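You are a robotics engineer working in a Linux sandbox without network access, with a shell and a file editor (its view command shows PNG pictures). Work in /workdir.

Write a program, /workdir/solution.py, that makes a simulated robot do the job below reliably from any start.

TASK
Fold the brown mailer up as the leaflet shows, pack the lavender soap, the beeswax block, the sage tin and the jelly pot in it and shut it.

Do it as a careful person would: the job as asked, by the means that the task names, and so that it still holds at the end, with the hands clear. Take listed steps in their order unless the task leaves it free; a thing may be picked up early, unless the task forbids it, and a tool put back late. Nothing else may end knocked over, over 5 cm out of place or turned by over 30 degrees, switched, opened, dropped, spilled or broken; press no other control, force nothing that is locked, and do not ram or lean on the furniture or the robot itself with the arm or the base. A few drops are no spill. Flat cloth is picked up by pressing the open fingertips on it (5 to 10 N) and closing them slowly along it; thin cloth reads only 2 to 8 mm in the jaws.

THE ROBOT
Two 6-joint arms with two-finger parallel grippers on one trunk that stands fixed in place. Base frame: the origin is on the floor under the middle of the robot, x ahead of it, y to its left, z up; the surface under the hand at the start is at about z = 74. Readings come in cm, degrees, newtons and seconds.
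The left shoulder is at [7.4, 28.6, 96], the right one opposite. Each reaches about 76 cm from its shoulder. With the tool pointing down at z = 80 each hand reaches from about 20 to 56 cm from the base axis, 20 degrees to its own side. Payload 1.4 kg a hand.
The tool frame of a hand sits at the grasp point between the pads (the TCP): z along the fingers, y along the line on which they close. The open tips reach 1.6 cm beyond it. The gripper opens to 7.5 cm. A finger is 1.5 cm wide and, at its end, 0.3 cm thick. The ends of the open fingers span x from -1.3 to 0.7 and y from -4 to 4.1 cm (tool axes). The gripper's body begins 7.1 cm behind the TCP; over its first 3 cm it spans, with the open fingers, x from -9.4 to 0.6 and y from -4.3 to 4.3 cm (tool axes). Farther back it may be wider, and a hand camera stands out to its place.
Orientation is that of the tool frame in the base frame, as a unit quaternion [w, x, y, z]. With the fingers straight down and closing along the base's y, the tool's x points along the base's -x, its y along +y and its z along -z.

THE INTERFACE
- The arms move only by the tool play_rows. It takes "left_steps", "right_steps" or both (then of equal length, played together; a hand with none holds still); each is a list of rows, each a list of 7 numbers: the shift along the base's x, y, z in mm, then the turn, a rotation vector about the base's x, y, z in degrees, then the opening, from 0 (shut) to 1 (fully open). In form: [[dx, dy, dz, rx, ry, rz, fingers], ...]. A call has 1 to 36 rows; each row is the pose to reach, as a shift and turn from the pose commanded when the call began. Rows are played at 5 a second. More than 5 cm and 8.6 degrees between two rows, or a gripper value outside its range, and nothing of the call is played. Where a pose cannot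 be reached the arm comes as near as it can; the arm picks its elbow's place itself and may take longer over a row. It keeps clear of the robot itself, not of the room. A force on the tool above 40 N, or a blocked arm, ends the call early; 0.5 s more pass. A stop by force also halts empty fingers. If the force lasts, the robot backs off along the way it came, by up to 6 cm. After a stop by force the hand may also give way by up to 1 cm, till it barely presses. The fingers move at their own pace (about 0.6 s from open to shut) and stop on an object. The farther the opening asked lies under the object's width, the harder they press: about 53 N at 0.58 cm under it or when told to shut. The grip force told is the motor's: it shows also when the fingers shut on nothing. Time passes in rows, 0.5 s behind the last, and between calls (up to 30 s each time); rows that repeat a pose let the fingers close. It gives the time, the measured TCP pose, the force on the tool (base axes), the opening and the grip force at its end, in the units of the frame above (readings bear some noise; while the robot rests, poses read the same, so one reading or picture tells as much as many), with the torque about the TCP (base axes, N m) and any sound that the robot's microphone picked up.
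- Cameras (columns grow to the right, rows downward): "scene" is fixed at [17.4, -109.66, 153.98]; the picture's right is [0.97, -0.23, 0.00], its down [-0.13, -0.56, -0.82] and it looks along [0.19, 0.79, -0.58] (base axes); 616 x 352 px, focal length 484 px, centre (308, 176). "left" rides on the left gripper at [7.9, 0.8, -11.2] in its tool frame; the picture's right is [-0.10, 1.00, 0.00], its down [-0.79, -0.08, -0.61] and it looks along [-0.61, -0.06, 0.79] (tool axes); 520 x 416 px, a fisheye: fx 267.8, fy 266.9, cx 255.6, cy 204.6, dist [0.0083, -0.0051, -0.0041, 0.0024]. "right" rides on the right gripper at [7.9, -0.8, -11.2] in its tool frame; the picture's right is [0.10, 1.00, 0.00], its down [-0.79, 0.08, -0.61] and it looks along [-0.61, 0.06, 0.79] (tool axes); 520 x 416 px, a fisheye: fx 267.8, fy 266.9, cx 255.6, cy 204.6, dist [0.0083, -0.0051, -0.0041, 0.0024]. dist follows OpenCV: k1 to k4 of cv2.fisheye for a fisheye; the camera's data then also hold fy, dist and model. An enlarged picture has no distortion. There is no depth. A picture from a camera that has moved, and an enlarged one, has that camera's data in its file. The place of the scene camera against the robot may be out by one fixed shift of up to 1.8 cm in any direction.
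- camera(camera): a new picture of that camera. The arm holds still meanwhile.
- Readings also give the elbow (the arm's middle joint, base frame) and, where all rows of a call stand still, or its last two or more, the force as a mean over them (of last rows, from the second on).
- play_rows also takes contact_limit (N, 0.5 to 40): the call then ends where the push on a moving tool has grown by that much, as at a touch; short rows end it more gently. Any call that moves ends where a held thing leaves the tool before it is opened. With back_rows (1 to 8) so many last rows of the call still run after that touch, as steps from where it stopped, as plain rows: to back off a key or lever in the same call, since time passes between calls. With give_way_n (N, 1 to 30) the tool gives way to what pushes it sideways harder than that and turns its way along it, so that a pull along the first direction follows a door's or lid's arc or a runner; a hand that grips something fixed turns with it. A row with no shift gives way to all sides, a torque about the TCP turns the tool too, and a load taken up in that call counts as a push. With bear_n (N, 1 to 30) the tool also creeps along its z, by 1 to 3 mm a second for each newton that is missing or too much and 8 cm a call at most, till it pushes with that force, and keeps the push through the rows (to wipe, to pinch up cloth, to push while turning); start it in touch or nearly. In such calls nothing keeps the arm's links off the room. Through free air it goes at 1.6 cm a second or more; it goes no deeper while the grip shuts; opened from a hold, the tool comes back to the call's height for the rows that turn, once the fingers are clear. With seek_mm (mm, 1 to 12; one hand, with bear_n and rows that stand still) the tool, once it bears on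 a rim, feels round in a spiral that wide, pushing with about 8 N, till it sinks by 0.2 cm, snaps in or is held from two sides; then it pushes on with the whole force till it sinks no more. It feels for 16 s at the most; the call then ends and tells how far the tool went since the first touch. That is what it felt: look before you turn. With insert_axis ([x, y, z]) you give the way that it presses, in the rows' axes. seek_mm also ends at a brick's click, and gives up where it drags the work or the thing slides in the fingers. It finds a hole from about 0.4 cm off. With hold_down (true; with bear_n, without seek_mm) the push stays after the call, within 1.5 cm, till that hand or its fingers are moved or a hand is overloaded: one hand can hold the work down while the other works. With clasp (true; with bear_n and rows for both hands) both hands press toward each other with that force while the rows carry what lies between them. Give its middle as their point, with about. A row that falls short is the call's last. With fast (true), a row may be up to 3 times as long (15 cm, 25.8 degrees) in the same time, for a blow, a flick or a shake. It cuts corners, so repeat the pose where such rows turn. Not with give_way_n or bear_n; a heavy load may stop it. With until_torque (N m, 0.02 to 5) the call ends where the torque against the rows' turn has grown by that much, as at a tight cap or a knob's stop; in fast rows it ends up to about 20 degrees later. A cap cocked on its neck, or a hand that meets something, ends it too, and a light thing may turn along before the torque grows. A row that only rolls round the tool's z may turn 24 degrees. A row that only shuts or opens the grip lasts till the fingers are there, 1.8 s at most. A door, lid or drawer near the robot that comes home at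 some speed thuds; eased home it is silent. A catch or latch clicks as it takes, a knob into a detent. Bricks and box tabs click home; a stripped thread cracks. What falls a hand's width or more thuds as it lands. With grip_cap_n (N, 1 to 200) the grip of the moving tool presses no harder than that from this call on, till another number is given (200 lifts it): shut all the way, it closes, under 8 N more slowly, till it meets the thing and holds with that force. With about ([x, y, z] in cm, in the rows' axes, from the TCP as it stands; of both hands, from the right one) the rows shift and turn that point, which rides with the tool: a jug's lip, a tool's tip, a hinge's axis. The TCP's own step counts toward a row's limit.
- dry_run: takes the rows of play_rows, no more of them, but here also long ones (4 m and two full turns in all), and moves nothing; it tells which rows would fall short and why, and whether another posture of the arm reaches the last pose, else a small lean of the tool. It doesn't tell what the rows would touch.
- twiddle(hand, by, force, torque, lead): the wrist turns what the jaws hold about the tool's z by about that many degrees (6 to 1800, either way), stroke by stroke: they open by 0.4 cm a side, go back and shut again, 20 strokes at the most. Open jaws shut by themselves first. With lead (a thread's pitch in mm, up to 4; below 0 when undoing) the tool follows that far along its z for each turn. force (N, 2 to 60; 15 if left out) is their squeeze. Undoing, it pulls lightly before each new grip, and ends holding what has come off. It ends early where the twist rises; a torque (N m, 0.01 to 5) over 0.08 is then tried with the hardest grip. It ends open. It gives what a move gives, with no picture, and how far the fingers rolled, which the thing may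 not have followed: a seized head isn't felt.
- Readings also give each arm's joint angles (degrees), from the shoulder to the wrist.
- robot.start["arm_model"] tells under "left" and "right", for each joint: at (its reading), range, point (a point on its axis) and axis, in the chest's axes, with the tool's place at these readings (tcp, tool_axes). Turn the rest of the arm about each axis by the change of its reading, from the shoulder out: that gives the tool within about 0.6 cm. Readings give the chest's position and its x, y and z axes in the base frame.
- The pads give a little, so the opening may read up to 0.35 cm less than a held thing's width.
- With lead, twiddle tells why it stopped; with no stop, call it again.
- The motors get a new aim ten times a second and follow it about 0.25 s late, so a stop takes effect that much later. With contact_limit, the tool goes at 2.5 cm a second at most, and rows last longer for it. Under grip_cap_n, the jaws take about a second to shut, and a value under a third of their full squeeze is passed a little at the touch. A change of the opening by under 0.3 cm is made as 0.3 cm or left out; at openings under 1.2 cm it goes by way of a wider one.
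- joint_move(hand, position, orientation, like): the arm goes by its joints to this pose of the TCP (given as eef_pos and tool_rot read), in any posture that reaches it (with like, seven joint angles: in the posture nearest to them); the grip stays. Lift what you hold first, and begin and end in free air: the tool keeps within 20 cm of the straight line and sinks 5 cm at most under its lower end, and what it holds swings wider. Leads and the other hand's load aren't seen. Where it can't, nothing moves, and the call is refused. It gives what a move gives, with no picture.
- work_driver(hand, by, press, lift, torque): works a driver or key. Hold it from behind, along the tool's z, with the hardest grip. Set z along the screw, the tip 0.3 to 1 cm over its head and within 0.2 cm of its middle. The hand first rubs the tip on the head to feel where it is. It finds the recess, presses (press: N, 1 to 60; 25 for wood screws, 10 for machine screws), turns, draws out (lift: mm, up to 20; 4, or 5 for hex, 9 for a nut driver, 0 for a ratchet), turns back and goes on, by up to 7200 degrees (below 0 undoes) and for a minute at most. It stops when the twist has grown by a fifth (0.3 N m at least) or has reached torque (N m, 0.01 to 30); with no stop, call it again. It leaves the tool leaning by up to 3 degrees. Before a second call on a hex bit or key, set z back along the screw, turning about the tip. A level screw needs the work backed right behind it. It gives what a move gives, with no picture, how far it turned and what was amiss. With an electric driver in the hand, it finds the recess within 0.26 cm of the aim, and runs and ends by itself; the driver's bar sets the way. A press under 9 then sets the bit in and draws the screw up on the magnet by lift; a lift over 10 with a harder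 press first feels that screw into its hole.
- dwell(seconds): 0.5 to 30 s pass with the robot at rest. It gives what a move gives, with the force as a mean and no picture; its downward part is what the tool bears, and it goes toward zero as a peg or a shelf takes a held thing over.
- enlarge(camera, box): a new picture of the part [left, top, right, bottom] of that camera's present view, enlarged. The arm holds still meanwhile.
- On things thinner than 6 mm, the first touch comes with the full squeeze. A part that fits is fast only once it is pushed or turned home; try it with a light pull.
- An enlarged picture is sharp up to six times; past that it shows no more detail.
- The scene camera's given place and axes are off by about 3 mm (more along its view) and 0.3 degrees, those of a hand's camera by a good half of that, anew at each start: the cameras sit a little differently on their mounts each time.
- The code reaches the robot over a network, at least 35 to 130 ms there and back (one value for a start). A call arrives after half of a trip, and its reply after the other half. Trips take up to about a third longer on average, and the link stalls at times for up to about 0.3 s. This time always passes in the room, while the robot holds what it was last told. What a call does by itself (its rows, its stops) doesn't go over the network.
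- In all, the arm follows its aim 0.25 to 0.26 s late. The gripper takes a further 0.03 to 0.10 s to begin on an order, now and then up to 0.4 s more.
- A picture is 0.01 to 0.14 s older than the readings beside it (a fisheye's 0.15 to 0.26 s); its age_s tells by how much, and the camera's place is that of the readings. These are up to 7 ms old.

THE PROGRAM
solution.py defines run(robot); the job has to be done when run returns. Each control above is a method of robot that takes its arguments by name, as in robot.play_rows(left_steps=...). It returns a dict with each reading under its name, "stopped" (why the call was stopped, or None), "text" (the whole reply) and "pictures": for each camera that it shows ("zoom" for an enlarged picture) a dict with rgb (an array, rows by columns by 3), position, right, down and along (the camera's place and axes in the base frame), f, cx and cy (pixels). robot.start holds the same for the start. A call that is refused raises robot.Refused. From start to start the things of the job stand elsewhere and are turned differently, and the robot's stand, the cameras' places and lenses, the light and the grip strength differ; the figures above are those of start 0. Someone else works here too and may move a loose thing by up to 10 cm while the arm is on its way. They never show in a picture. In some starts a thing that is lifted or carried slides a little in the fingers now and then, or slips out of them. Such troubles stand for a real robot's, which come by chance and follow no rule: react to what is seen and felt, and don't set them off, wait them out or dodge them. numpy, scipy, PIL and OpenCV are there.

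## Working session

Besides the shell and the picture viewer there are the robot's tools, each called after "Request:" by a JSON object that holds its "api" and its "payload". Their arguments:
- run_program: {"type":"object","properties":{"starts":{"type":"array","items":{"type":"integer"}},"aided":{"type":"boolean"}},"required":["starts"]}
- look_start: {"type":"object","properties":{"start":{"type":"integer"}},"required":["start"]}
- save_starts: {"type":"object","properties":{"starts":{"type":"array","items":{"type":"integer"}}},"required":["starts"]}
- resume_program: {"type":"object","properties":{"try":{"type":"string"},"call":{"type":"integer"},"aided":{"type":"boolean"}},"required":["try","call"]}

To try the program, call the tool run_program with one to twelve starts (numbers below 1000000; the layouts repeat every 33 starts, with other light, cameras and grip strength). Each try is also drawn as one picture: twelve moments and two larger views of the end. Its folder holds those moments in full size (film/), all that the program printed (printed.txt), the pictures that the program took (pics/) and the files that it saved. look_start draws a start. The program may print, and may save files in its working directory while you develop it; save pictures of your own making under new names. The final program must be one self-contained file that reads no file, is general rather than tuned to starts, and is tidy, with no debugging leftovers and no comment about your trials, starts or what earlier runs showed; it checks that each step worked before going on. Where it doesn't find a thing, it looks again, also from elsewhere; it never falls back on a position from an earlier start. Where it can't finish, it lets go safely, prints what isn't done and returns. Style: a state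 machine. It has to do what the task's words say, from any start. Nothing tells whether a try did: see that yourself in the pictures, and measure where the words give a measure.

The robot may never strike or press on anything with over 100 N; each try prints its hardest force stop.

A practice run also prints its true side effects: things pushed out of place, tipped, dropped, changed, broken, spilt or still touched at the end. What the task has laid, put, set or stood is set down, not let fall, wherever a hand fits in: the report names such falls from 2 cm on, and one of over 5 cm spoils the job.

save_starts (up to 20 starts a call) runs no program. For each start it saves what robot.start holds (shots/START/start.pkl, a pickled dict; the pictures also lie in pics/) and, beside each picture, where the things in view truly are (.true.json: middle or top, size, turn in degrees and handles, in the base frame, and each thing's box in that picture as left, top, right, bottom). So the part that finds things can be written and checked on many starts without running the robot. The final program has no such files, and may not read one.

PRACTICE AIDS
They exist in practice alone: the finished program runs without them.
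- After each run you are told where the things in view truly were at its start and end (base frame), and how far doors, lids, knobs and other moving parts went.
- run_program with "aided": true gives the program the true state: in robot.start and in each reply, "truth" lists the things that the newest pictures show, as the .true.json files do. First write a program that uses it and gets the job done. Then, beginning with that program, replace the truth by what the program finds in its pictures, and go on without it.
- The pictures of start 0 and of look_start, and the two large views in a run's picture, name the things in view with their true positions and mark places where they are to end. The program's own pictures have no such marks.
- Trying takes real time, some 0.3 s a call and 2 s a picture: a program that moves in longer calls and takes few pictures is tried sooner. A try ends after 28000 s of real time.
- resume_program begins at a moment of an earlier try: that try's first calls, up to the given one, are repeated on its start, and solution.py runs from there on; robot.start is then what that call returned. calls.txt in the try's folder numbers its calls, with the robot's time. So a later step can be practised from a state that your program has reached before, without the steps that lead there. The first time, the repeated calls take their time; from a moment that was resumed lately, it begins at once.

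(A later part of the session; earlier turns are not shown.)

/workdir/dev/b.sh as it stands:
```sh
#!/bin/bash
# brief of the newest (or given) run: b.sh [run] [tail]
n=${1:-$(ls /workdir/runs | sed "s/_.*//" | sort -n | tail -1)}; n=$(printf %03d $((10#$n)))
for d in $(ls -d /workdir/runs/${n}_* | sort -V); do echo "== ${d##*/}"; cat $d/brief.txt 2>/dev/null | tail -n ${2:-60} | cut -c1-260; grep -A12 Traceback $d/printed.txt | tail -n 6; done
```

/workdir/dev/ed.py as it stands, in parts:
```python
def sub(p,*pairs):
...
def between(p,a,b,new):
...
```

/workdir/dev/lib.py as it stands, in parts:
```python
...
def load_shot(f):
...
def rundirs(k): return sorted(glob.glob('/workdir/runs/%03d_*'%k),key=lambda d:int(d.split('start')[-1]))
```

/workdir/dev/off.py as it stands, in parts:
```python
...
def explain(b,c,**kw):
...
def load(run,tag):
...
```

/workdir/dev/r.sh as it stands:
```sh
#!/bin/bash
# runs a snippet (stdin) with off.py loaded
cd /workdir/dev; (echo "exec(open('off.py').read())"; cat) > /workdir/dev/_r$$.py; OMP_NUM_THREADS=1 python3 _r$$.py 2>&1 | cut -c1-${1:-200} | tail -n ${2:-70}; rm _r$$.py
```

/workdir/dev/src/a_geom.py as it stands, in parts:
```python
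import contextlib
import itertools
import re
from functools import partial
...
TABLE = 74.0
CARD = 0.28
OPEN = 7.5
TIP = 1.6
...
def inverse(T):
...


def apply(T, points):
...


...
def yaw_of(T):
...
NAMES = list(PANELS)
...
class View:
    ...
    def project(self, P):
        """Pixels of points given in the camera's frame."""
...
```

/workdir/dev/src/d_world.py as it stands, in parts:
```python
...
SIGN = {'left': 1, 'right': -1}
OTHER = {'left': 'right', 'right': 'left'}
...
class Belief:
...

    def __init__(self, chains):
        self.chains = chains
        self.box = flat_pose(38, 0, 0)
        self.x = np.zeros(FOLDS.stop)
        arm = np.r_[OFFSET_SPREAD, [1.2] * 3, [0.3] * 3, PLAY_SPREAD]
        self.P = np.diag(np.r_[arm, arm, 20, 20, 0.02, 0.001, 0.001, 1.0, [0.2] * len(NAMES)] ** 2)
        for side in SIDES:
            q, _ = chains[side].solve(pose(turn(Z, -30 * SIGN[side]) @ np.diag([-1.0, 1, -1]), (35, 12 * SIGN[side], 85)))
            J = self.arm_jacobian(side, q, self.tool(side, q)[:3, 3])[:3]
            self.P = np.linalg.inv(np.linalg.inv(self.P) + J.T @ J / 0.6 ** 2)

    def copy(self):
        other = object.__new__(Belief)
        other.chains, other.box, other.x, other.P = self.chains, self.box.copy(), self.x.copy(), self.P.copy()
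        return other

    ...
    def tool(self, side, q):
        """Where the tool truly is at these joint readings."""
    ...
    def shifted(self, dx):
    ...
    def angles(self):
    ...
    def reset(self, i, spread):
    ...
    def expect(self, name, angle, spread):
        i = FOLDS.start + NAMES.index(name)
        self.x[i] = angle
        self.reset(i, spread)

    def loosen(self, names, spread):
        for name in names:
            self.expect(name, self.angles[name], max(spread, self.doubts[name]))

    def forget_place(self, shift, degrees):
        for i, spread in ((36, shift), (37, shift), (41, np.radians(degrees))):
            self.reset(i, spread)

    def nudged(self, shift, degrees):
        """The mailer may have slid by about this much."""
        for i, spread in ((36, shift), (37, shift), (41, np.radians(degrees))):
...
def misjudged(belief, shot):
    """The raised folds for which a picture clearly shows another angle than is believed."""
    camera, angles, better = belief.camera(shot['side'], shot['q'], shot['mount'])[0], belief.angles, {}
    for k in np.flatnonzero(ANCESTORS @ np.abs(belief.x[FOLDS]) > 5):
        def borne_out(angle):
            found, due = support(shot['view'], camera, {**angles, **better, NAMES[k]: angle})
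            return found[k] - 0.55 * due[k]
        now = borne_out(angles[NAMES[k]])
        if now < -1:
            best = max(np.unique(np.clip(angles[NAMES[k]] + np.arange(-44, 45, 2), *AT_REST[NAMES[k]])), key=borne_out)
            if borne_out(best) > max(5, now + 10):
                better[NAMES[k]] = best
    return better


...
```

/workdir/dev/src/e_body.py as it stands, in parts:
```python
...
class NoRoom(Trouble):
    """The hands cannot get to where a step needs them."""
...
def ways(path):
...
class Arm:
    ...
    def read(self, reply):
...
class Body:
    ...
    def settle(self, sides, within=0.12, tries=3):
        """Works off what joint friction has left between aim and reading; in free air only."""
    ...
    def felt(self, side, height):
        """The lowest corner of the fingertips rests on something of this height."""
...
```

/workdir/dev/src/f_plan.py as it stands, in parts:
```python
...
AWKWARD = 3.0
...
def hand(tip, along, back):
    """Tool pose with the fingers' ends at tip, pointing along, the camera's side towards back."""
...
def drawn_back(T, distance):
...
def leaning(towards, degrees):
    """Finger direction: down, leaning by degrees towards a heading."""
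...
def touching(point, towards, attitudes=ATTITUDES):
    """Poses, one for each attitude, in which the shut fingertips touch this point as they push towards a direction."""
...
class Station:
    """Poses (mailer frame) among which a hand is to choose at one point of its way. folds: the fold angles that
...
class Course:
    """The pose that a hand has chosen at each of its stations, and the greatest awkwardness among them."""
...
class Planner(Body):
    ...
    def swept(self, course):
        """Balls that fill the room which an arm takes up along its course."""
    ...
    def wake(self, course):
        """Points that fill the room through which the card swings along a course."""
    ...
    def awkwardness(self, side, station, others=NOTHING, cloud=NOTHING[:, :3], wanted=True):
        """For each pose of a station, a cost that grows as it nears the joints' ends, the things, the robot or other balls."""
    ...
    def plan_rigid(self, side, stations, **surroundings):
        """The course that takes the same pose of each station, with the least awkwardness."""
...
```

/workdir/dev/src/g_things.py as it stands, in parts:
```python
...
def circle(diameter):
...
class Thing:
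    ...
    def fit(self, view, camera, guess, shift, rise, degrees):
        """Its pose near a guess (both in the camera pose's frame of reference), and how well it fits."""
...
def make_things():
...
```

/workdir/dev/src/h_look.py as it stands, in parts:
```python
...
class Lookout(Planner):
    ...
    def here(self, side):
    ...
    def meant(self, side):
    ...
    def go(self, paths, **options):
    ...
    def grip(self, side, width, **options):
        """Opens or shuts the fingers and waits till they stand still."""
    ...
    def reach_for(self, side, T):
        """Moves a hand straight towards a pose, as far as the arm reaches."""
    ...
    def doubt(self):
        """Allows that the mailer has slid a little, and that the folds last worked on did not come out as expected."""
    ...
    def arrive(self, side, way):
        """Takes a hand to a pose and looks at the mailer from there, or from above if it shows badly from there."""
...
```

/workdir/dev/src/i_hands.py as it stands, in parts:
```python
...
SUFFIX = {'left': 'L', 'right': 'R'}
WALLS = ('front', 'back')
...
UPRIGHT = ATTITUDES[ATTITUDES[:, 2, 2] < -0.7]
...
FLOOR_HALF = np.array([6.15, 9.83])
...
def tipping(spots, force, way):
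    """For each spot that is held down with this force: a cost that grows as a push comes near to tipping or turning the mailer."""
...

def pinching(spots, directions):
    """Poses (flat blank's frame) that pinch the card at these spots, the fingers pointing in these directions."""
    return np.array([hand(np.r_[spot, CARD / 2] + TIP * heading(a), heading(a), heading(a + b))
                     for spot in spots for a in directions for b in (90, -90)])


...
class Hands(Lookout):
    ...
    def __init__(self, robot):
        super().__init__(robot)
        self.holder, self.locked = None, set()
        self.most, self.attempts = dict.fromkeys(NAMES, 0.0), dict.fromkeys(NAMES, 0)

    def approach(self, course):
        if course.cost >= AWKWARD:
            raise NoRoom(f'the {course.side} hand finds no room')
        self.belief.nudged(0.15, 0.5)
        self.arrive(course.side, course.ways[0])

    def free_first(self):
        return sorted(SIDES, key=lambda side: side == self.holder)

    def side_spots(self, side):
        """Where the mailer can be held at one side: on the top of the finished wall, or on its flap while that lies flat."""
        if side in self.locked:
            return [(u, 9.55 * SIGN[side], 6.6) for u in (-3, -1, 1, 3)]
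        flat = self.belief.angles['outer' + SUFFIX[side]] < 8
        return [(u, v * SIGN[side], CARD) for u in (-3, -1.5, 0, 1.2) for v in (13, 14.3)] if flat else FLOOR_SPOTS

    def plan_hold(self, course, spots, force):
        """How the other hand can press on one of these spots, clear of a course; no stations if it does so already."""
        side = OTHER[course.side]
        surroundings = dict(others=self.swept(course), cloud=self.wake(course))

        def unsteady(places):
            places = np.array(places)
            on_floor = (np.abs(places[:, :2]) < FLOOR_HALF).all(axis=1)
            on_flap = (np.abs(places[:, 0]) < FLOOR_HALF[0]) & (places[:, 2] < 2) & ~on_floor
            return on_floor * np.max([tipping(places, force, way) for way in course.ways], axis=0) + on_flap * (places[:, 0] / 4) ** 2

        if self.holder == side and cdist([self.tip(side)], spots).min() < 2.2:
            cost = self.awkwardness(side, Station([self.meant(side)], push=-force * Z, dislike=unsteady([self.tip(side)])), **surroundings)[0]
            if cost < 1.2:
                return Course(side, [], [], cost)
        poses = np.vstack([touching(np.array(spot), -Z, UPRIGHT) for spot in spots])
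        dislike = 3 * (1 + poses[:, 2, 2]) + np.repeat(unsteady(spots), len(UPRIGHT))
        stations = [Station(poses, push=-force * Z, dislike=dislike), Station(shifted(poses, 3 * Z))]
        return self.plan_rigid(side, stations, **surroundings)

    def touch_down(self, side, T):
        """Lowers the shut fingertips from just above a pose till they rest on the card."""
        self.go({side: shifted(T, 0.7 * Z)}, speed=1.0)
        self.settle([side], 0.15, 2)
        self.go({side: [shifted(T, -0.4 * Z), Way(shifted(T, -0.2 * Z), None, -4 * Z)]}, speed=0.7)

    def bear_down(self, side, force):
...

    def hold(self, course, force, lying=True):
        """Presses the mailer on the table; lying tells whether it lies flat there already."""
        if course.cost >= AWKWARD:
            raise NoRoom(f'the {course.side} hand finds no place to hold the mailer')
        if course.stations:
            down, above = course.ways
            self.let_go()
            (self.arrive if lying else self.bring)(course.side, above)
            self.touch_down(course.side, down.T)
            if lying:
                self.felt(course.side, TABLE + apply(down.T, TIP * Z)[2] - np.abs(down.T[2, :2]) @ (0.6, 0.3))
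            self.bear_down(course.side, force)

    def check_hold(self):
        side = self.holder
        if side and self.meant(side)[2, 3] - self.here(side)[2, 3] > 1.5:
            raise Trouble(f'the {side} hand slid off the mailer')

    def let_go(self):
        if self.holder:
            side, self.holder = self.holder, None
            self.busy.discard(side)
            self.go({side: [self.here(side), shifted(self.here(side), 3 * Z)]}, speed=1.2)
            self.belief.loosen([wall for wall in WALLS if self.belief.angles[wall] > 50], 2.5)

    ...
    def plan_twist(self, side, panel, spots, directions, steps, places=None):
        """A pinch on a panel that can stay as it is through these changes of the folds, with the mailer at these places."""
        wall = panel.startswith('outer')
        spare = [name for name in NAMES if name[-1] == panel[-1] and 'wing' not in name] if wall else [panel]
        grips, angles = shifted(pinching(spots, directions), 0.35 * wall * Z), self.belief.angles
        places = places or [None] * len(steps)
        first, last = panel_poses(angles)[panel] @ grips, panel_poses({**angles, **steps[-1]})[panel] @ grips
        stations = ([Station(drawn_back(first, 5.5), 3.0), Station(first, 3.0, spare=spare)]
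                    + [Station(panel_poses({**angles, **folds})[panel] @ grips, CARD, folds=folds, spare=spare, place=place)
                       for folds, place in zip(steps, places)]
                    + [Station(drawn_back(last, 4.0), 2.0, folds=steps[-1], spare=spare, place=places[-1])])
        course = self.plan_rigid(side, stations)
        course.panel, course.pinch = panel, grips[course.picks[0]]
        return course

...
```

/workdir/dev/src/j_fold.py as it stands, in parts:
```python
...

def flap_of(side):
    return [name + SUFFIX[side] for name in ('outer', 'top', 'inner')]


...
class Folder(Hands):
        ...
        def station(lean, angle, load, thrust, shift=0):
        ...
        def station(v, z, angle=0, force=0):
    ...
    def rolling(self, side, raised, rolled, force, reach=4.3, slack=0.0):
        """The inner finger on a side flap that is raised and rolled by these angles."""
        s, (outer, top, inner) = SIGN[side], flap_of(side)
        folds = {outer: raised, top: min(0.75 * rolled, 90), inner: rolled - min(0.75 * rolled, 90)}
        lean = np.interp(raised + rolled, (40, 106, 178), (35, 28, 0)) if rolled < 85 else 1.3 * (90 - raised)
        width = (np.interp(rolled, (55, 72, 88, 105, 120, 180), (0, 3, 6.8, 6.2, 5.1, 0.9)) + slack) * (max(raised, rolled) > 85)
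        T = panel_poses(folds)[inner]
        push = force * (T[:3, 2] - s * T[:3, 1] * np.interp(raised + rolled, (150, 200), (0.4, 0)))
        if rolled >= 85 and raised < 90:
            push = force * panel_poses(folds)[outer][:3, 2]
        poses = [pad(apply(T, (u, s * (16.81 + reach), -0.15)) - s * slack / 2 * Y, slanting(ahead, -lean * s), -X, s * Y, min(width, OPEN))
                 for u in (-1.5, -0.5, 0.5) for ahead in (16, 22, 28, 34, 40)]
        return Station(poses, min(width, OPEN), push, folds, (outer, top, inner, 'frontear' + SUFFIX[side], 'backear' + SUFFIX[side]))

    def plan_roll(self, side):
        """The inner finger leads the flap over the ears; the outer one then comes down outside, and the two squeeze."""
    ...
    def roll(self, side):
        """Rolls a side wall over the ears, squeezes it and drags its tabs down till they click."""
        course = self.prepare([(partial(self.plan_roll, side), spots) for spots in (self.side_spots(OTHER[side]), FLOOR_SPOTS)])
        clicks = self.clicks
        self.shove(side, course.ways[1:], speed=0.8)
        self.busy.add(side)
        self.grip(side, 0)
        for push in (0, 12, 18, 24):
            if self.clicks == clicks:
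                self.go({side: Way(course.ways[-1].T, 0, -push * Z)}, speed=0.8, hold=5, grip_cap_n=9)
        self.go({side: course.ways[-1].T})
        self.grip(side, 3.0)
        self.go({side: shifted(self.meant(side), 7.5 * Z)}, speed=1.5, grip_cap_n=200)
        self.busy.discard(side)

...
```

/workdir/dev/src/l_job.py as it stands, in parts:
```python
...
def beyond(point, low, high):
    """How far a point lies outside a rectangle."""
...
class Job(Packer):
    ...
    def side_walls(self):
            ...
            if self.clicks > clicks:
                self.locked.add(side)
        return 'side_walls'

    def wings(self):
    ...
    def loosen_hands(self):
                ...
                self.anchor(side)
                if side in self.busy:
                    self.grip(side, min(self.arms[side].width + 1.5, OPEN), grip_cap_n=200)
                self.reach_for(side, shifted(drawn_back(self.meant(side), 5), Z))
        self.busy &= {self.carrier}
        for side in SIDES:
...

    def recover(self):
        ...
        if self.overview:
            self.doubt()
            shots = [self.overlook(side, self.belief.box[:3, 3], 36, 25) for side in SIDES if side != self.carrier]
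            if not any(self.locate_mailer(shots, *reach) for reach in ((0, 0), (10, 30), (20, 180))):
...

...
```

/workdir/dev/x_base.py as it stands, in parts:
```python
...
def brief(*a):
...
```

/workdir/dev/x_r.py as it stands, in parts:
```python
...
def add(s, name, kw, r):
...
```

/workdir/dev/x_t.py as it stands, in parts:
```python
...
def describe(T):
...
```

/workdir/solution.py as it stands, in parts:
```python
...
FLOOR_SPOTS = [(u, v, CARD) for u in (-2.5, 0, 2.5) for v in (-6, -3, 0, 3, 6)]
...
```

```bash
cd /workdir/dev; for s in 3 5 10 11 12 17 23; do echo "== $s"; grep -E "plan_hold<choose<roll|plan_roll<choose|^#[0-9]+ roll " ../runs/088_start$s/say.txt | cut -c1-175 | head -9; done
```

```text
== 3
   plan plan_roll<choose<roll r 0.1 0s (40 35 c158) (40 0 c180) [  0.5 -23.9   5.2]
#406 roll r[0.4 -9.6 2.5] lag[0. 0.2 -0.5] F[-3 1 6] w0.9 | innerR 102 outerR 90 frontearR 90 topR 78 backearR 90
   plan plan_roll<choose<roll l 0.5 0s (40 -35 c-158) (40 0 c180) [-0.5 24.1  4.6]
   plan plan_hold<choose<roll r 0.6 0s (10 17 c121) (10 17 c121) [-3.1 -8.9  6.8]
#464 roll l[4.3 7.1 7.1] lag[-0.3 0. -0.4] F[0 1 2] w0.9 | BOX 42.9 -3.2 -17 t0 innerL 17 topL 89 topR 94 outerL 63 innerR 86 frontearL 89
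== 5
   plan plan_roll<choose<roll r 0.1 0s (40 35 c158) (40 0 c180) [  0.5 -23.9   5.3]
#391 roll r[0.4 -9.3 2.7] lag[0.1 0. -0.6] F[-7 -3 13] w0.9 | innerR 111 outerR 90 frontearR 89 topR 70 backearR 89
   plan plan_roll<choose<roll l 0.2 0s (40 -35 c-158) (40 0 c180) [ 0.5 24.2  4.4]
   plan plan_hold<choose<roll r 0.8 0s (20 0 c138) (20 0 c138) [-2.4 -9.7  6.8]
#454 roll l[1.6 10.5 2.6] lag[-1. -1.1 -0.6] F[0 2 3] w0.9 | BOX 42.0 -3.7 -17 t0 innerL 24 topR 94 topL 114 outerL 2 frontearL 86 innerR 85 backearL 82
== 10
   plan plan_roll<choose<roll r 0.0 0s (28 35 c165) (28 0 c180) [ -1.5 -23.    7. ]
#406 roll r[-1.8 -9.1 2.7] lag[0.3 -0.2 -0.6] F[-4 -1 10] w1.4 | innerR 100 outerR 90 topR 72
   plan plan_roll<choose<roll l 0.0 0s (28 -35 c-165) (28 0 c180) [-1.5 23.9  5.2]
   plan plan_hold<choose<roll r 0.6 0s (5 8 c120) (5 8 c120) [-3.  -9.   6.7]
#456 roll l[-1.9 8.9 2.6] lag[0.4 0.4 -0.6] F[-2 2 11] w1.5 | innerL 95 outerL 90 topL 75 topR 90 innerR 90 backearL 90
== 11
   plan plan_roll<choose<roll r 0.2 0s (40 35 c158) (40 0 c180) [  0.5 -24.5   3.2]
#425 roll r[0.5 -9.2 2.6] lag[0.1 -0.1 -0.5] F[-4 0 8] w0.9 | innerR 106 outerR 90 frontearR 90 topR 74 backearR 90
   plan plan_roll<choose<roll l 0.1 0s (40 -35 c-158) (40 0 c180) [ 0.5 23.9  5.3]
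   plan plan_hold<choose<roll r 0.6 0s (20 0 c138) (20 0 c138) [-2.4 -9.7  6.8]
#479 roll l[0.7 9.3 2.6] lag[-0.2 -0. -0.5] F[-3 1 7] w0.9 | BOX 41.1 0.8 -2 t0 innerL 105 outerL 90 topL 75
== 12
   plan plan_roll<choose<roll r 0.1 0s (40 35 c158) (40 0 c180) [  0.5 -23.9   5.2]
#425 roll r[0.5 -9.1 2.5] lag[0. -0.2 -0.4] F[-3 1 6] w0.9 | BOX 41.9 -0.1 2 t0 innerR 103 outerR 90 frontearR 90 topR 77 backearR 90
   plan plan_roll<choose<roll l 0.1 0s (40 -35 c-158) (40 0 c180) [ 0.5 24.   5.1]
   plan plan_hold<choose<roll r 0.7 0s (20 0 c138) (20 0 c138) [-2.4 -9.7  6.8]
#482 roll l[0.2 9.1 2.7] lag[-0. -0. -0.] F[0 0 0] w1.4 | BOX 42.1 -0.5 1 t0 innerL 109 outerL 90 frontearL 90 topL 70 backearL 90
== 17
   plan plan_roll<choose<roll l 0.3 0s (40 -35 c-158) (40 0 c180) [-0.5 23.8  5.5]
#441 roll l[-0.9 9.3 2.2] lag[0.3 -0. -0.2] F[-3 1 8] w0.9 | frontearL 90 outerL 90 innerL 103 topL 77 backearL 90
   plan plan_roll<choose<roll r 0.5 0s (40 35 c158) (40 0 c180) [ -0.5 -24.2   4.4]
   plan plan_hold<choose<roll l 0.9 0s (10 -17 c-121) (10 -17 c-121) [-3.1  8.9  6.8]
#490 roll r[-0.7 -11.3 1.7] lag[0.2 2. 0.4] F[-2 -2 6] w0.9 | BOX 43.3 1.0 -6 t0 innerR 19 outerR 0 frontearR 102 topR 151 backearR 102
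== 23
   plan plan_roll<choose<roll r 0.0 0s (34 35 c162) (34 0 c180) [ -0.5 -23.9   5.3]
#463 roll r[-0.7 -9.4 2.3] lag[0.4 0.2 -0.2] F[-3 -1 8] w0.9 | innerR 101 outerR 90 frontearR 90 topR 80 backearR 90 heard: click, click
   plan plan_roll<choose<roll l 0.1 0s (40 -35 c-158) (40 0 c180) [ 0.5 24.2  4.5]
   plan plan_hold<choose<roll r 0.9 0s (20 0 c138) (20 0 c138) [-2.4 -9.7  6.8]
#518 roll l[1.3 6.7 3.7] lag[-0.8 2.7 -1.6] F[-6 -2 11] w1.7 | BOX 40.9 -3.0 -4 t0 topL 90 innerL 74 outerL 89 backearL 90
   plan plan_roll<choose<roll l 0.1 0s (34 -43 c-161) (34 0 c180) [-4.6 15.7 10.5]
#540 roll l[-1. 8.6 2.5] lag[-0.5 0.7 -0.4] F[0 -3 4] w0.9 | BOX 41.1 -2.7 -4 t0 innerL 109 outerL 90 topL 71
```

```bash
cd /workdir/dev; grep -h "side_walls roll" ../runs/088_start*/brief.txt | cut -c1-40 | tr '\n' ' '; ./r.sh <<'E'
import re
for d in rundirs(88):
    tags=re.findall(r'#(\d+) side_walls roll:(\w)',open(d+'/brief.txt').read())
    if len(tags)<2: continue
    tag,sd=tags[1]; side='left' if sd=='l' else 'right'
    b=load(d.split('/')[-1],tag); c=b.plan_roll(side)
    for f in (18,26):
        b.holder=None
        h=b.plan_hold(c,FLOOR_SPOTS,f)
        print(d[-7:],tag,side,'%.1f'%c.cost,f,'%.1f'%h.cost,describe(h.ways[0].T),apply(h.ways[0].T,TIP*Z))
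E
```

```text
#399 side_walls roll:r=2 press_home:r |  #441 side_walls roll:l=2 press_home:l |  #418 side_walls roll:r=2 press_home:r |  #465 side_walls roll:l=2 press_home:l |  #419 side_walls roll:r=2 press_home:r |  #463 side_walls roll:l !! #482 Tro the l #477 side_walls roll:l !! #477 NoR the h #489 side_walls roll:l !! #489 NoR the h #500 side_walls roll:l !! #500 NoR the h #435 side_walls roll:l=2 press_home:l |  #476 side_walls roll:r | BOX 43.3 1.0 -6 #456 side_walls roll:r=2 press_home:r |  #500 side_walls roll:l | BOX 40.7 -2.5 - #528 side_walls roll:l=2 press_home:l |  #399 side_walls roll:r=2 press_home:r |  #448 side_walls roll:l !! #477 Tro the m #385 side_walls roll:r press_home:r=2 |  #439 side_walls roll:l !! #466 Tro the m _start3 448 left 0.5 18 3.1 (21 36 c-167) [-2.1  0.4  0.7]
_start3 448 left 0.5 26 3.3 (23 20 c-95) [ 2.8 -5.5  0.6]
_start5 439 left 0.2 18 2.8 (0 20 c-79) [-2.5 -5.4  0.5]
_start5 439 left 0.2 26 2.8 (0 20 c-79) [-2.5 -5.4  0.5]
start10 441 left 0.0 18 3.1 (21 36 c-167) [-2.1  0.4  0.7]
start10 441 left 0.0 26 2.9 (21 36 c-95) [ 2.8 -2.6  0.7]
start11 465 left 0.1 18 3.1 (21 36 c-167) [-2.1  0.4  0.7]
start11 465 left 0.1 26 3.1 (21 36 c-167) [-2.1  0.4  0.7]
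start12 463 left 0.1 18 3.0 (21 36 c-167) [-2.1  0.4  0.7]
start12 463 left 0.1 26 3.0 (21 36 c-167) [-2.1  0.4  0.7]
start13 489 left 43.2 18 6.4 (28 11 c177) [-2.  -5.7  0.6]
start13 489 left 43.2 26 8.6 (28 11 c177) [-2.  -5.7  0.6]
start17 476 right 0.5 18 6.1 (35 -23 c92) [2.8 5.5 0.7]
start17 476 right 0.5 26 6.0 (35 -23 c92) [2.8 5.5 0.7]
start23 500 left 0.1 18 3.2 (21 36 c-167) [-2.1  0.4  0.7]
start23 500 left 0.1 26 3.3 (21 36 c-167) [-2.1  0.4  0.7]
```

```bash
cd /workdir/dev; ./r.sh <<'E'
b=load('088_start12',463); side='left'; c=b.plan_roll(side); b.holder=None
print(b.belief.box[:2,3],yaw_of(b.belief.box),{k:round(v) for k,v in b.belief.angles.items()})
h=b.plan_hold(c,FLOOR_SPOTS,24)
explain(b,h,others=b.swept(c),cloud=b.wake(c))
explain(b,c)
C=np.array([b.awkwardness(side,st) for st in c.stations]).max(axis=0)
for i,(u,a) in enumerate([(u,a) for u in (-1.5,-.5,.5) for a in (16,22,28,34,40)]):
    if C[i]<3:
        c2=Course(side,c.stations,[i]*len(c.stations),C[i]); h=b.plan_hold(c2,FLOOR_SPOTS,24)
        print(u,a,'%.1f %.1f'%(C[i],h.cost),describe(h.ways[0].T),apply(h.ways[0].T,TIP*Z))
E
```

```text
[41.4 -0.4] 2.3928712435246484 {'floor': 0, 'front': 88, 'back': 87, 'lid': 7, 'tuck': 0, 'outerL': 32, 'topL': 2, 'innerL': 2, 'frontearL': 92, 'backearL': 92, 'wingL': -2, 'outerR': 89, 'topR': 90, 
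    (21 36 c-167) q [ 32  38 119 -14  69  18] room 55 free 0.5/1.2 at [-3.1 -7.3  6.5] plate 4.9 arm 3.0 dis 0.9 cost 3.0
    (21 36 c-167) q [ 32  32 118  -8  69  18] room 56 free 0.8/1.3 at [ 3.7 -5.9 13.2] plate 11.8 arm 2.9 dis 0.0 cost 1.7
    outerL 18 (40 -35 c-158) q [ -8  18 145 -25  58  21] room 29 free 7.9/1.3 at [-13.3  27.4  10.1] plate 9.8  dis 0.0 cost 0.0
    outerL 24 (40 -35 c-158) q [  0  19 146 -30  64  28] room 28 free 7.6/1.3 at [-13.3  23.6   9.8] plate 9.9  dis 0.0 cost 0.0
    outerL 58 topL 6 (40 -32 c-159) q [ 12   7 143 -17  74  35] room 32 free 6.4/1.3 at [ 1.8 19.6 18.8] plate 10.0  dis 0.0 cost 0.0
    outerL 88 topL 13 (40 -27 c-160) q [ 26   8 135 -12  87  43] room 39 free 4.0/1.3 at [ 1.7 11.9 23.7] plate 9.5  dis 0.0 cost 0.0
    outerL 90 topL 26 innerL 8 (40 -20 c-164) q [ 33  11 131  -8  97  43] room 44 free 2.0/1.3 at [ 2.5 10.  21.2] plate 8.9  dis 0.0 cost 0.1
    outerL 90 topL 41 innerL 13 (40 -12 c-169) q [ 38  16 125  -3 106  43] room 49 free 1.7/1.3 at [ 2.3  7.3 20.4] plate 8.5  dis 0.0 cost 0.1
    outerL 90 topL 54 innerL 18 (40 -6 c-174) q [ 40  19 124  -1 111  41] room 51 free 1.9/1.3 at [ 2.2  5.3 19.3] plate 8.3  dis 0.0 cost 0.1
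    outerL 90 topL 66 innerL 22 (40 0 c180) q [ 40  21 123   0 116  39] room 51 free 2.1/1.3 at [ 2.2  5.2 17.9] plate 8.4  dis 0.0 cost 0.0
    outerL 90 topL 78 innerL 26 (40 0 c180) q [ 40  23 124  -3 116  39] room 51 free 2.2/1.3 at [ 2.2  4.9 16.5] plate 8.6  dis 0.0 cost 0.0
    outerL 90 topL 90 innerL 30 (40 0 c180) q [ 40  26 124  -5 116  39] room 51 free 2.3/1.3 at [ 2.2  4.7 15.3] plate 8.6  dis 0.0 cost 0.0
    outerL 90 topL 90 innerL 45 (40 0 c180) q [ 40  27 124  -7 116  39] room 50 free 2.3/1.3 at [ 2.2  4.8 14.4] plate 8.7  dis 0.0 cost 0.0
    outerL 90 topL 90 innerL 60 (40 0 c180) q [ 40  28 125  -9 116  39] room 49 free 2.4/1.3 at [ 2.2  5.6 13.6] plate 8.8  dis 0.0 cost 0.0
    outerL 90 topL 90 innerL 75 (40 0 c180) q [ 39  29 126 -11 115  38] room 48 free 2.2/1.2 at [-5.   7.6  9.7] plate 9.6  dis 0.0 cost 0.0
    outerL 90 topL 90 innerL 90 (40 0 c180) q [ 39  28 128 -12 115  37] room 47 free 2.0/1.2 at [-5.   6.1  9.5] plate 10.0  dis 0.0 cost 0.0
-1.5 28 0.4 3.0 (21 36 c-167) [-2.1  0.4  0.7]
-1.5 34 0.2 2.9 (21 36 c-167) [-2.1  0.4  0.7]
-1.5 40 1.8 2.8 (21 36 c-167) [-2.1  0.4  0.7]
-0.5 34 0.1 3.0 (21 36 c-167) [-2.1  0.4  0.7]
-0.5 40 0.2 2.9 (21 36 c-167) [-2.1  0.4  0.7]
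0.5 34 1.0 3.0 (21 36 c-167) [-2.1  0.4  0.7]
0.5 40 0.1 3.0 (21 36 c-167) [-2.1  0.4  0.7]
```

```bash
cd /workdir/dev; python3 - <<'E'
from ed import *
sub('i_hands.py',
("""        \"\"\"Where the mailer can be held at one side: on the top of the finished wall, or on its flap while that lies flat.\"\"\"
        if side in self.locked:
            return [(u, 9.55 * SIGN[side], 6.6) for u in (-3, -1, 1, 3)]
""","""        \"\"\"Where the mailer can be held at one side: by the finished wall, or on its flap while that lies flat.\"\"\"
        if side in self.locked:
            return [(u, 9.48 * SIGN[side], 4.7) for u in (-1.5, 0, 1.5)]
"""),
("""def pinching(spots""","""def wall_of(side):
    \"\"\"The panels that make up a finished side wall.\"\"\"
    return [name + SUFFIX[side] for name in ('outer', 'top', 'inner', 'frontear', 'backear')]


def pinching(spots"""),
("""        spare = [name for name in NAMES if name[-1] == panel[-1] and 'wing' not in name] if wall else [panel]
""","""        spare = wall_of(side) if wall else [panel]
"""),
("""        self.holder, self.locked = None, set()
""","""        self.holder, self.locked, self.working = None, set(), []
"""),
("""        self.arrive(course.side, course.ways[0])

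""","""        self.arrive(course.side, course.ways[0])
        self.working = [name for name, angle in self.belief.angles.items()
                        if any(abs(station.folds.get(name, angle) - angle) > 12 for station in course.stations)]

"""))
between('i_hands.py',"    def plan_hold(","    def touch_down(",'''    def plan_hold(self, course, spots, force):
        """How the other hand can press on one of these spots, or pinch a wall there, clear of a course; no stations if it does so already."""
        side, pinch = OTHER[course.side], spots[0][2] > CARD
        surroundings = dict(others=self.swept(course), cloud=self.wake(course))

        def holding(poses):
            places = poses[:, :3, 3] + TIP * poses[:, :3, 2]
            on_floor = (np.abs(places[:, :2]) < FLOOR_HALF).all(axis=1) & (not pinch)
            unsteady = np.where(on_floor, np.max([tipping(places, force, way) for way in course.ways], axis=0), (places[:, 0] / 4) ** 2)
            return Station(poses, 3.0 * pinch, -force * Z, spare=wall_of(side) * pinch, dislike=unsteady + (3 - 2 * pinch) * (1 + poses[:, 2, 2]))

        if self.holder == side and cdist([self.tip(side)], spots).min() < 2.2:
            cost = self.awkwardness(side, holding(self.meant(side)[None]), **surroundings)[0]
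            if cost < 1.4:
                return Course(side, [], [], cost)
        if pinch:
            down = holding(np.array([hand(spot, leaning(0, ahead), back * X) for spot in spots for ahead in range(0, 45, 7) for back in (-1, 1)]))
        else:
            down = holding(np.vstack([touching(np.array(spot), -Z, UPRIGHT) for spot in spots]))
        return self.plan_rigid(side, [down, Station(shifted(down.poses, (3 + down.grip / 2) * Z), down.grip)], **surroundings)

''')
between('i_hands.py',"    def hold(","    def check_hold(",'''    def hold(self, course, force, lying=True):
        """Presses the mailer on the table; lying tells whether it lies flat there already."""
        side = course.side
        if course.cost >= AWKWARD:
            raise NoRoom(f'the {side} hand finds no place to hold the mailer')
        if course.stations:
            down, above = course.ways
            self.let_go()
            (self.arrive if lying else self.bring)(side, above)
            if down.grip:
                self.go({side: down.T}, speed=1.2)
                self.settle([side], 0.2, 2)
                self.grip(side, 0)
            else:
                self.touch_down(side, down.T)
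                if lying:
                    self.felt(side, TABLE + apply(down.T, TIP * Z)[2] - np.abs(down.T[2, :2]) @ (0.6, 0.3))
            self.bear_down(side, force)

''')
sub('i_hands.py',("""            self.go({side: [self.here(side), shifted(self.here(side), 3 * Z)]}, speed=1.2)
""","""            T, pinch = self.here(side), self.arms[side].width > 0.4
            if pinch:
                self.go({side: T})
                self.grip(side, 3.0)
            self.go({side: [T, shifted(T, (3 + 2 * pinch) * Z)]}, speed=1.2)
"""))
sub('j_fold.py',("""def flap_of(side):
    return [name + SUFFIX[side] for name in ('outer', 'top', 'inner')]""","""def flap_of(side):
    return wall_of(side)[:3]"""),
("(outer, top, inner, 'frontear' + SUFFIX[side], 'backear' + SUFFIX[side]))","wall_of(side))"),
("for spots in (self.side_spots(OTHER[side]), FLOOR_SPOTS)])\n        clicks","for spots in (self.side_spots(OTHER[side]), FLOOR_SPOTS)], 22)\n        clicks"))
sub('d_world.py',
("""    def __init__(self, chains):
        self.chains = chains
""","""    fixed = frozenset(['tuck'])

    def __init__(self, chains):
        self.chains = chains
"""),
("""        other = object.__new__(Belief)
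        other.chains, other.box, other.x, other.P = self.chains, self.box.copy(), self.x.copy(), self.P.copy()
""","""        other = copy.copy(self)
        other.box, other.x, other.P = self.box.copy(), self.x.copy(), self.P.copy()
"""),
("""        self.x[i] = angle
        self.reset(i, spread)

    def loosen(self, names, spread):
        for name in names:
""","""        self.x[i] = angle
        self.reset(i, spread)
        self.fixed -= {name}

    def fix(self, names, angle):
        \"\"\"These folds stay at this angle till they are expected at another.\"\"\"
        for name in names:
            self.expect(name, angle, 0.2)
        self.fixed |= set(names)

    def loosen(self, names, spread):
        for name in set(names) - self.fixed:
"""),
("        if now < -1:\n","        if now < -1 and NAMES[k] not in belief.fixed:\n"))
sub('a_geom.py',("import contextlib\n","import contextlib\nimport copy\n"))
sub('l_job.py',("""                self.locked.add(side)
""","""                self.locked.add(side)
                self.belief.fix(wall_of(side) + list(WALLS) * (len(self.locked) - 1), 90)
"""),
("""                if side in self.busy:
                    self.grip(side, min(self.arms[side].width + 1.5, OPEN), grip_cap_n=200)
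                self.reach_for(side, shifted(drawn_back(self.meant(side), 5), Z))
""","""                if side in self.busy and self.arms[side].width > 0.1:
                    self.grip(side, min(self.arms[side].width + 2.5, OPEN), grip_cap_n=200)
                T, tip = self.meant(side), self.tip(side)
                inside = beyond(tip, -FLOOR_HALF, FLOOR_HALF) < 1 and tip[2] < 8 and T[2, 2] < -0.6
                self.reach_for(side, shifted(T, (11 - tip[2]) * Z) if inside else shifted(drawn_back(T, 7), Z))
"""),
("""            self.doubt()
            shots""","""            self.belief.loosen(self.working, 35)
            self.doubt()
            shots"""))
E
cat src/g_things.py; ./b.sh 088 200 | awk '/== 088_start(21|23|10)/{p=1} /== 088_start(11)/{p=0} p' | grep -E "==|clear|pack|recover|survey" | cut -c1-220
```

```text
# ---------------------------------------------------------------- the goods

WORK_AREA = 10, 78, 62


def plum(brown, green):
    return ramp(0.25 * brown - green, 0.08, 0.15) * ramp(-green, -0.02, 0.04) * ramp(brown, 0.02, 0.12)


def sage(brown, green):
    return ramp(green - 0.3 * brown, 0.02, 0.12) * ramp(-brown, -0.7, -0.5)


def lavender(brown, green):
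    return ramp(-green - 0.4 * brown, 0.06, 0.2)


def honey(brown, green):
    return ramp(brown, 0.55, 1.0) * ramp(green - 0.19 * brown, 0.02, 0.09)


def prism_edges(corners, low, high, step=0.6):
    """Samples (point, way along, normals of the two faces, way out) on the edges of an upright prism."""
    rows = []
    normals = [np.cross(unit(b - a), Z) for a, b in zip(corners, np.roll(corners, -1, axis=0))]
    for a, b, n, before in zip(corners, np.roll(corners, -1, axis=0), normals, np.roll(normals, 1, axis=0)):
        for p, q, m in ((a + low * Z, b + low * Z, -Z), (a + high * Z, b + high * Z, Z), (a + low * Z, a + high * Z, before)):
            count = max(1, round(np.linalg.norm(q - p) / step))
            rows += [(p + (k + 0.5) / count * (q - p), (q - p) / count, n, m, n + m) for k in range(count)]
    return np.array(rows)


def painted(edges, face, out):
    """The same samples as the border of a colour on one of their faces."""
    return np.stack([edges[:, 0], edges[:, 1], edges[:, face], 0 * edges[:, 0], edges[:, out]], axis=1)


def circle(diameter):
    return np.array([heading(a) for a in range(0, 360, 15)]) * diameter / 2


def oblong(length, width):
    return np.array([(1, 1, 0), (-1, 1, 0), (-1, -1, 0), (1, -1, 0)]) * (length / 2, width / 2, 0)


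class Thing:
    """One of the goods. Its frame lies in the middle of its underside, x along its length."""

    def __init__(self, name, size, least, tint, tinted, plain=np.zeros((0, 5, 3))):
        """least: the score below which a picture does not show it; tinted: the edges at which its colour ends; plain: the other edges of its outline."""
        self.name, self.size, self.round, self.tint = name, np.array(size), size[0] == size[1], tint
        self.edges, self.tinted = np.vstack([tinted, plain]), np.arange(len(tinted) + len(plain)) < len(tinted)
        rim = prism_edges(circle(size[0]) if self.round else oblong(*size[:2]), 0, 0)[:, 0]
        self.shell = np.unique(np.vstack([rim + z * Z for z in np.linspace(0.3, size[2], 5)] + [rim * k + size[2] * Z for k in (0.3, 0.65)]), axis=0)
        self.least, self.pose = least, None

    def likeness(self, view, poses, reach):
        """For each of its poses (camera's frame), how well the picture bears out its colour's border and its outline."""
        points, along, first, second, out = np.einsum('kij,mnj->nkmi', poses[:, :3, :3], self.edges, optimize=True)
        points = points + poses[:, None, :3, 3]
        across = np.cross(along, points)
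        length = np.linalg.norm(across, axis=2) + 1e-9
        weights = length * (((first * points).sum(axis=2) < 0) != ((second * points).sum(axis=2) < 0))
        across *= (np.sign((across * out).sum(axis=2)) * reach / view.f[0] * np.linalg.norm(points, axis=2) / length)[..., None]
        soft = cv2.GaussianBlur(view.colours, (0, 0), 0.8)
        image = cv2.GaussianBlur(np.dstack([view.colours, self.tint(soft[..., 1], soft[..., 2])]), (0, 0), reach / 2.5)
        step = sample(image, view.project(points - across)) - sample(image, view.project(points + across))
        values = np.where(self.tinted, step[..., 3], ramp(np.abs(step[..., :3]) @ (0.7, 1, 2), 0.05, 0.4))
        shares = [(values * weights)[:, k].sum(axis=1) / (weights[:, k].sum(axis=1) + 1e-9) for k in (self.tinted, ~self.tinted) if k.any()]
        return np.mean(shares, axis=0)

    def fit(self, view, camera, guess, shift, rise, degrees):
        """Its pose near a guess (both in the camera pose's frame of reference), and how well it fits."""
        random, best = np.random.default_rng(0), np.zeros((1, 4))
        spread = np.array([shift, shift, rise, 0 if self.round else degrees])
        pixels = view.f[0] / np.linalg.norm(guess[:3, 3] - camera[:3, 3])
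        for count, scale, reach in ((400, 1.0, 0.45), (200, 0.3, 0.25), (120, 0.1, 0.12), (80, 0.04, 0.12)):
            draws = np.vstack([best, best[random.integers(len(best), size=count)] + scale * random.normal(size=(count, 4))])
            poses = np.tile(np.eye(4), (len(draws), 1, 1))
            poses[:, :3, :3], poses[:, :3, 3] = turns(Z, draws[:, 3] * spread[3]).as_matrix(), draws[:, :3] * spread[:3]
            scores = self.likeness(view, inverse(camera) @ guess @ poses, max(reach * pixels, 1.8))
            order = np.argsort(0.01 * draws[:, 2] ** 2 - scores)
            best = draws[order[:8]]
        return guess @ poses[order[0]], scores[order[0]]

    def sightings(self, view, camera):
        """Poses on the table (base frame) at which the picture may show it, with their scores."""
        soft = cv2.GaussianBlur(view.colours, (0, 0), 1.2)
        glow = cv2.GaussianBlur(self.tint(soft[..., 1], soft[..., 2]) * ramp(soft[..., 0], -1.9, -1.5), (0, 0), 5)
        rows, columns = np.nonzero((glow == cv2.dilate(glow, np.ones((25, 25), np.uint8))) & (glow > 0.04))
        found = []
        for k in np.argsort(-glow[rows, columns]):
            ray = camera[:3, :3] @ view.rays([columns[k], rows[k]])
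            place = camera[:3, 3] + ray * (TABLE + self.size[2] / 2 - camera[2, 3]) / min(ray[2], -1e-3)
            if WORK_AREA[0] < place[0] < WORK_AREA[1] and abs(place[1]) < WORK_AREA[2] and ray[2] < -0.45 and len(found) < 4:
                ring = view.project(apply(inverse(camera), place + np.vstack([circle(self.size[0] + d) for d in (3, 6)])))
                ground = ramp(sample(view.bare + view.card, ring[None]).mean(), 0.4, 0.75)
                if ground > 0:
                    place, score = self.fit(view, camera, flat_pose(*place[:2], 0), 1.3, 0.8, 90)
                    found.append((place, score * ground))
        return found

    def points(self):
        return apply(self.pose, self.shell)

    def held(self, lean):
        """The tool's pose (own frame) as it holds the thing by its sides, the fingers leaning like this."""
        along = leaning(0, lean)
        tip = self.size[2] / 2 * Z + 0.7 * along
        tip[2] = max(tip[2], 0.5 + 0.6 * abs(along[0]))
        return hand(tip, along, -X)

    def load(self, held):
        """Balls (tool frame) that fill it as it is held."""
        radius = self.size[2] / 2 + 0.3
        reach = np.maximum(self.size[:2] / 2 - 0.7 * radius, 0)
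        centres = [(x * reach[0], y * reach[1], self.size[2] / 2) for x in (-1, 0, 1) for y in (-1, 1)]
        return np.c_[apply(inverse(held), centres), np.full(6, radius)]

    def settings(self):
        """The ways in which it can be taken up or set down, turned and a little tilted, and how bad each is."""
        yaws = range(0, 360, 15 if self.round else 180)
        tilts = [(X, 0)] + [(X, a * s) for a in (6, 12, 17, 24, 30) for s in (1, -1)] + [(Y, 8), (Y, -8)]
        poses = [pose(turn(Z, yaw) @ turn(axis, tilt), abs(np.radians(tilt)) * (self.size[1::-1] @ axis[:2]) / 2 * Z)
                 for yaw in yaws for axis, tilt in tilts]
        return np.array(poses), np.array([(tilt / 20) ** 2 for _ in yaws for _, tilt in tilts])


def make_things():
    jar, lid = prism_edges(circle(3.95), 0.1, 3.0), prism_edges(circle(4.2), 3.0, 3.85)
    band, bar = prism_edges(oblong(2.95, 4.3), 0.1, 2.38), prism_edges(oblong(6.8, 4.2), 0.1, 2.3)
    ends = band[:, 2:4, 0] != 0
    return [Thing('jelly pot', (4.3, 4.3, 3.9), 0.45, plum, painted(jar[jar[:, 3, 2] != 0], 2, 3), np.vstack([jar[jar[:, 3, 2] < 1], lid[lid[:, 3, 2] > -1]])),
            Thing('sage tin', (4.9, 4.9, 2.4), 0.25, sage, prism_edges(circle(4.75), 0.08, 2.38)),
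            Thing('lavender soap', (7.0, 4.4, 2.4), 0.25, lavender,
                  np.vstack([band[~ends.any(axis=1)], painted(band[ends[:, 0]], 3, 2), painted(band[ends[:, 1]], 2, 3)]), bar[np.abs(bar[:, 0, 0]) > 1.5]),
            Thing('beeswax block', (6.4, 3.2, 2.0), 0.35, honey, prism_edges(oblong(6.28, 3.08), 0.06, 1.94))]
== 088_start10
#0 survey | BOX 35.2 4.5 -29
#565 pack | tL 80(b89) iL 99(b90) POT in[3.2 5. 2.2]
#590 pack !! #600 Tro the sage tin is not in the fingers @ check_grip<take_up | tL 80(b89) iL 99(b90)
#600 recover | oL 90(b98) tL 80(b89) iL 99(b90) oR 90(b98)
#612 pack !! #636 Tro the sage tin is not in the fingers @ check_grip<take_up | oL 90(b98) tL 80(b89) iL 99(b90) oR 90(b98)
#636 recover | oL 90(b97) tL 80(b89) iL 99(b90) oR 90(b98)
#648 pack | oL 90(b97) tL 80(b89) iL 99(b90) oR 90(b84) TIN in[-1.8 4.5 1.5]
#685 pack !! #688 Tro the lavender soap is not where it was @ spot<take_up | oL 90(b97) tL 80(b89) iL 99(b90) oR 90(b84)
#688 recover | tL 80(b88) iL 99(b88) oR 90(b98)
#699 pack | tL 80(b88) iL 99(b88) SOAP in[-0.2 -5.4 1.5]
#738 pack | tL 80(b87) iL 99(b88) BLOCK in[-0.1 0.2 1.3]
#816 recover !! #827 Tro not found: the mailer @  | BOX 31.5 27.5 61 t17 boxerr[9.6 -27.2 -63.6] lid -17(b-1) tuck 172(b50) tL 80(b88) iL 99(b88) POT in[0.3 5.2 9.8] t17 err[17.4 -25.2 0.] TIN in[-3.8 5.7 7.8] t17 err[14
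#827 recover !! #838 Tro not found: the mailer @  | boxerr[9.7 -27.1 -63.6] lid -18(b-1) tuck 172(b50) tL 80(b88) iL 99(b88)
== 088_start21
#0 survey | BOX 45.7 -14.9 -27 SOAP [50.7 -41.8 75.2] err[1. 1.9 -3.4]
#16 clear | POT [41.5 -50.8 75.9]
#43 clear | SOAP [50.5 -53.9 75.2]
#69 clear !! #73 Tro the beeswax block is not where it was @ spot<take_up | 
#73 recover | 
#84 clear !! #104 Tro the beeswax block is not where it was @ spot<take_up | 
#104 recover | 
#115 clear !! #135 Tro the beeswax block is not where it was @ spot<take_up | 
#135 recover | 
#146 clear !! #166 Tro the beeswax block is not where it was @ spot<take_up | 
#166 recover | 
#177 clear !! #195 Tro the beeswax block is not where it was @ spot<take_up | 
== 088_start23
#0 survey | BOX 35.3 -15.4 -22
#14 clear | POT [42. -53.7 75.9]
#37 clear | BLOCK [44. 32.4 75.]
#60 clear | TIN [35.5 38.5 75.2]
#680 pack | lid -1 feL 90(b84) tR 94(b89) feR 90(b97) POT in[3.4 5.4 2.2]
#706 pack | feL 90(b84) wL 91(b97) tR 94(b89) feR 90(b97) TIN in[-1.9 5.2 1.5]
#730 pack !! #730 NoR no hand can carry the lavender soap @ take_up | feL 90(b84) wL 91(b97) tR 94(b89) feR 90(b97)
#730 recover | oL 90(b97) feL 90(b84) oR 90(b97) tR 94(b88) feR 90(b97)
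#741 pack !! #741 NoR no hand can carry the lavender soap @ take_up | oL 90(b97) feL 90(b84) oR 90(b97) tR 94(b88) feR 90(b97)
#741 recover | oL 90(b98) feL 90(b84) oR 90(b98) tR 94(b88) feR 90(b97)
#752 pack !! #752 NoR no hand can carry the lavender soap @ take_up | oL 90(b98) feL 90(b84) oR 90(b98) tR 94(b88) feR 90(b97)
#752 recover | oL 90(b97) feL 90(b84) oR 90(b97) tR 94(b88) feR 90(b97)
#763 pack !! #763 NoR no hand can carry the lavender soap @ take_up | oL 90(b97) feL 90(b84) oR 90(b97) tR 94(b88) feR 90(b97)
#763 recover | oL 90(b98) feL 90(b84) oR 90(b99) tR 94(b88) feR 90(b97)
#774 pack !! #774 NoR no hand can carry the lavender soap @ take_up | oL 90(b98) feL 90(b84) oR 90(b99) tR 94(b88) feR 90(b97)
```

```bash
cd /workdir/dev; cat >> off.py <<'E'
def draw_thing(im,view,camera,g,P,k,col):
    for p in view.project(apply(inverse(camera)@P,g.edges[:,0])): cv2.circle(im,tuple((p*k).astype(int)),1,col,-1)
E
./r.sh <<'E'
ims=[]
for d,n,name in (('21',73,'beeswax block'),('21',104,'beeswax block'),('21',135,'beeswax block'),('10',688,'lavender soap')):
    s=load_shot('/workdir/runs/088_start%s/shot_%d.pkl'%(d,n)); B=s['belief']; cam=B.tool(s['side'],s['q'])@s['mount']
    g=[g for g in make_things() if g.name==name][0]
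    th=s['things']; P=th[name] if isinstance(th,dict) else [t for t in th if getattr(t,'name',None)==name][0].pose
    f,sc=g.fit(s['view'],cam,P,1.6,.5,60); t=s['truth'].get(name)
    print(d,n,P[:3,3],yaw_of(P),'found',f[:3,3],yaw_of(f),'%.2f'%sc,'true',t and (t['centre'],t['yaw']))
    im=cv2.resize(s['view'].rgb[...,::-1],None,fx=1.3,fy=1.3); draw_thing(im,s['view'],cam,g,P,1.3,(0,0,255)); draw_thing(im,s['view'],cam,g,f,1.3,(0,255,0)); ims.append(im)
cv2.imwrite('m.png',np.vstack([np.hstack(ims[:2]),np.hstack(ims[2:])]))
E
```

```text
21 73 [51.2 16.5 74. ] -27.12582483788574 found [52.6 15.9 73.9] -31.23801890287997 0.32 true ([52.4, 15.4, 75.0], 147.0)
21 104 [51.3 15.8 74. ] -27.5733035082431 found [52.3 15.9 73.6] -30.767789019921697 0.32 true ([52.4, 15.4, 75.0], 147.0)
21 135 [50.9 15.4 74. ] -29.35400715608755 found [52.3 15.9 73.7] -37.58049712458427 0.23 true ([52.4, 15.4, 75.0], 147.0)
10 688 [ 60.4 -21.2  74. ] -65.12522499457339 found [ 56.7 -20.4  73.5] -76.36073707732898 0.23 true ([54.7, -20.1, 75.2], 104.0)
```

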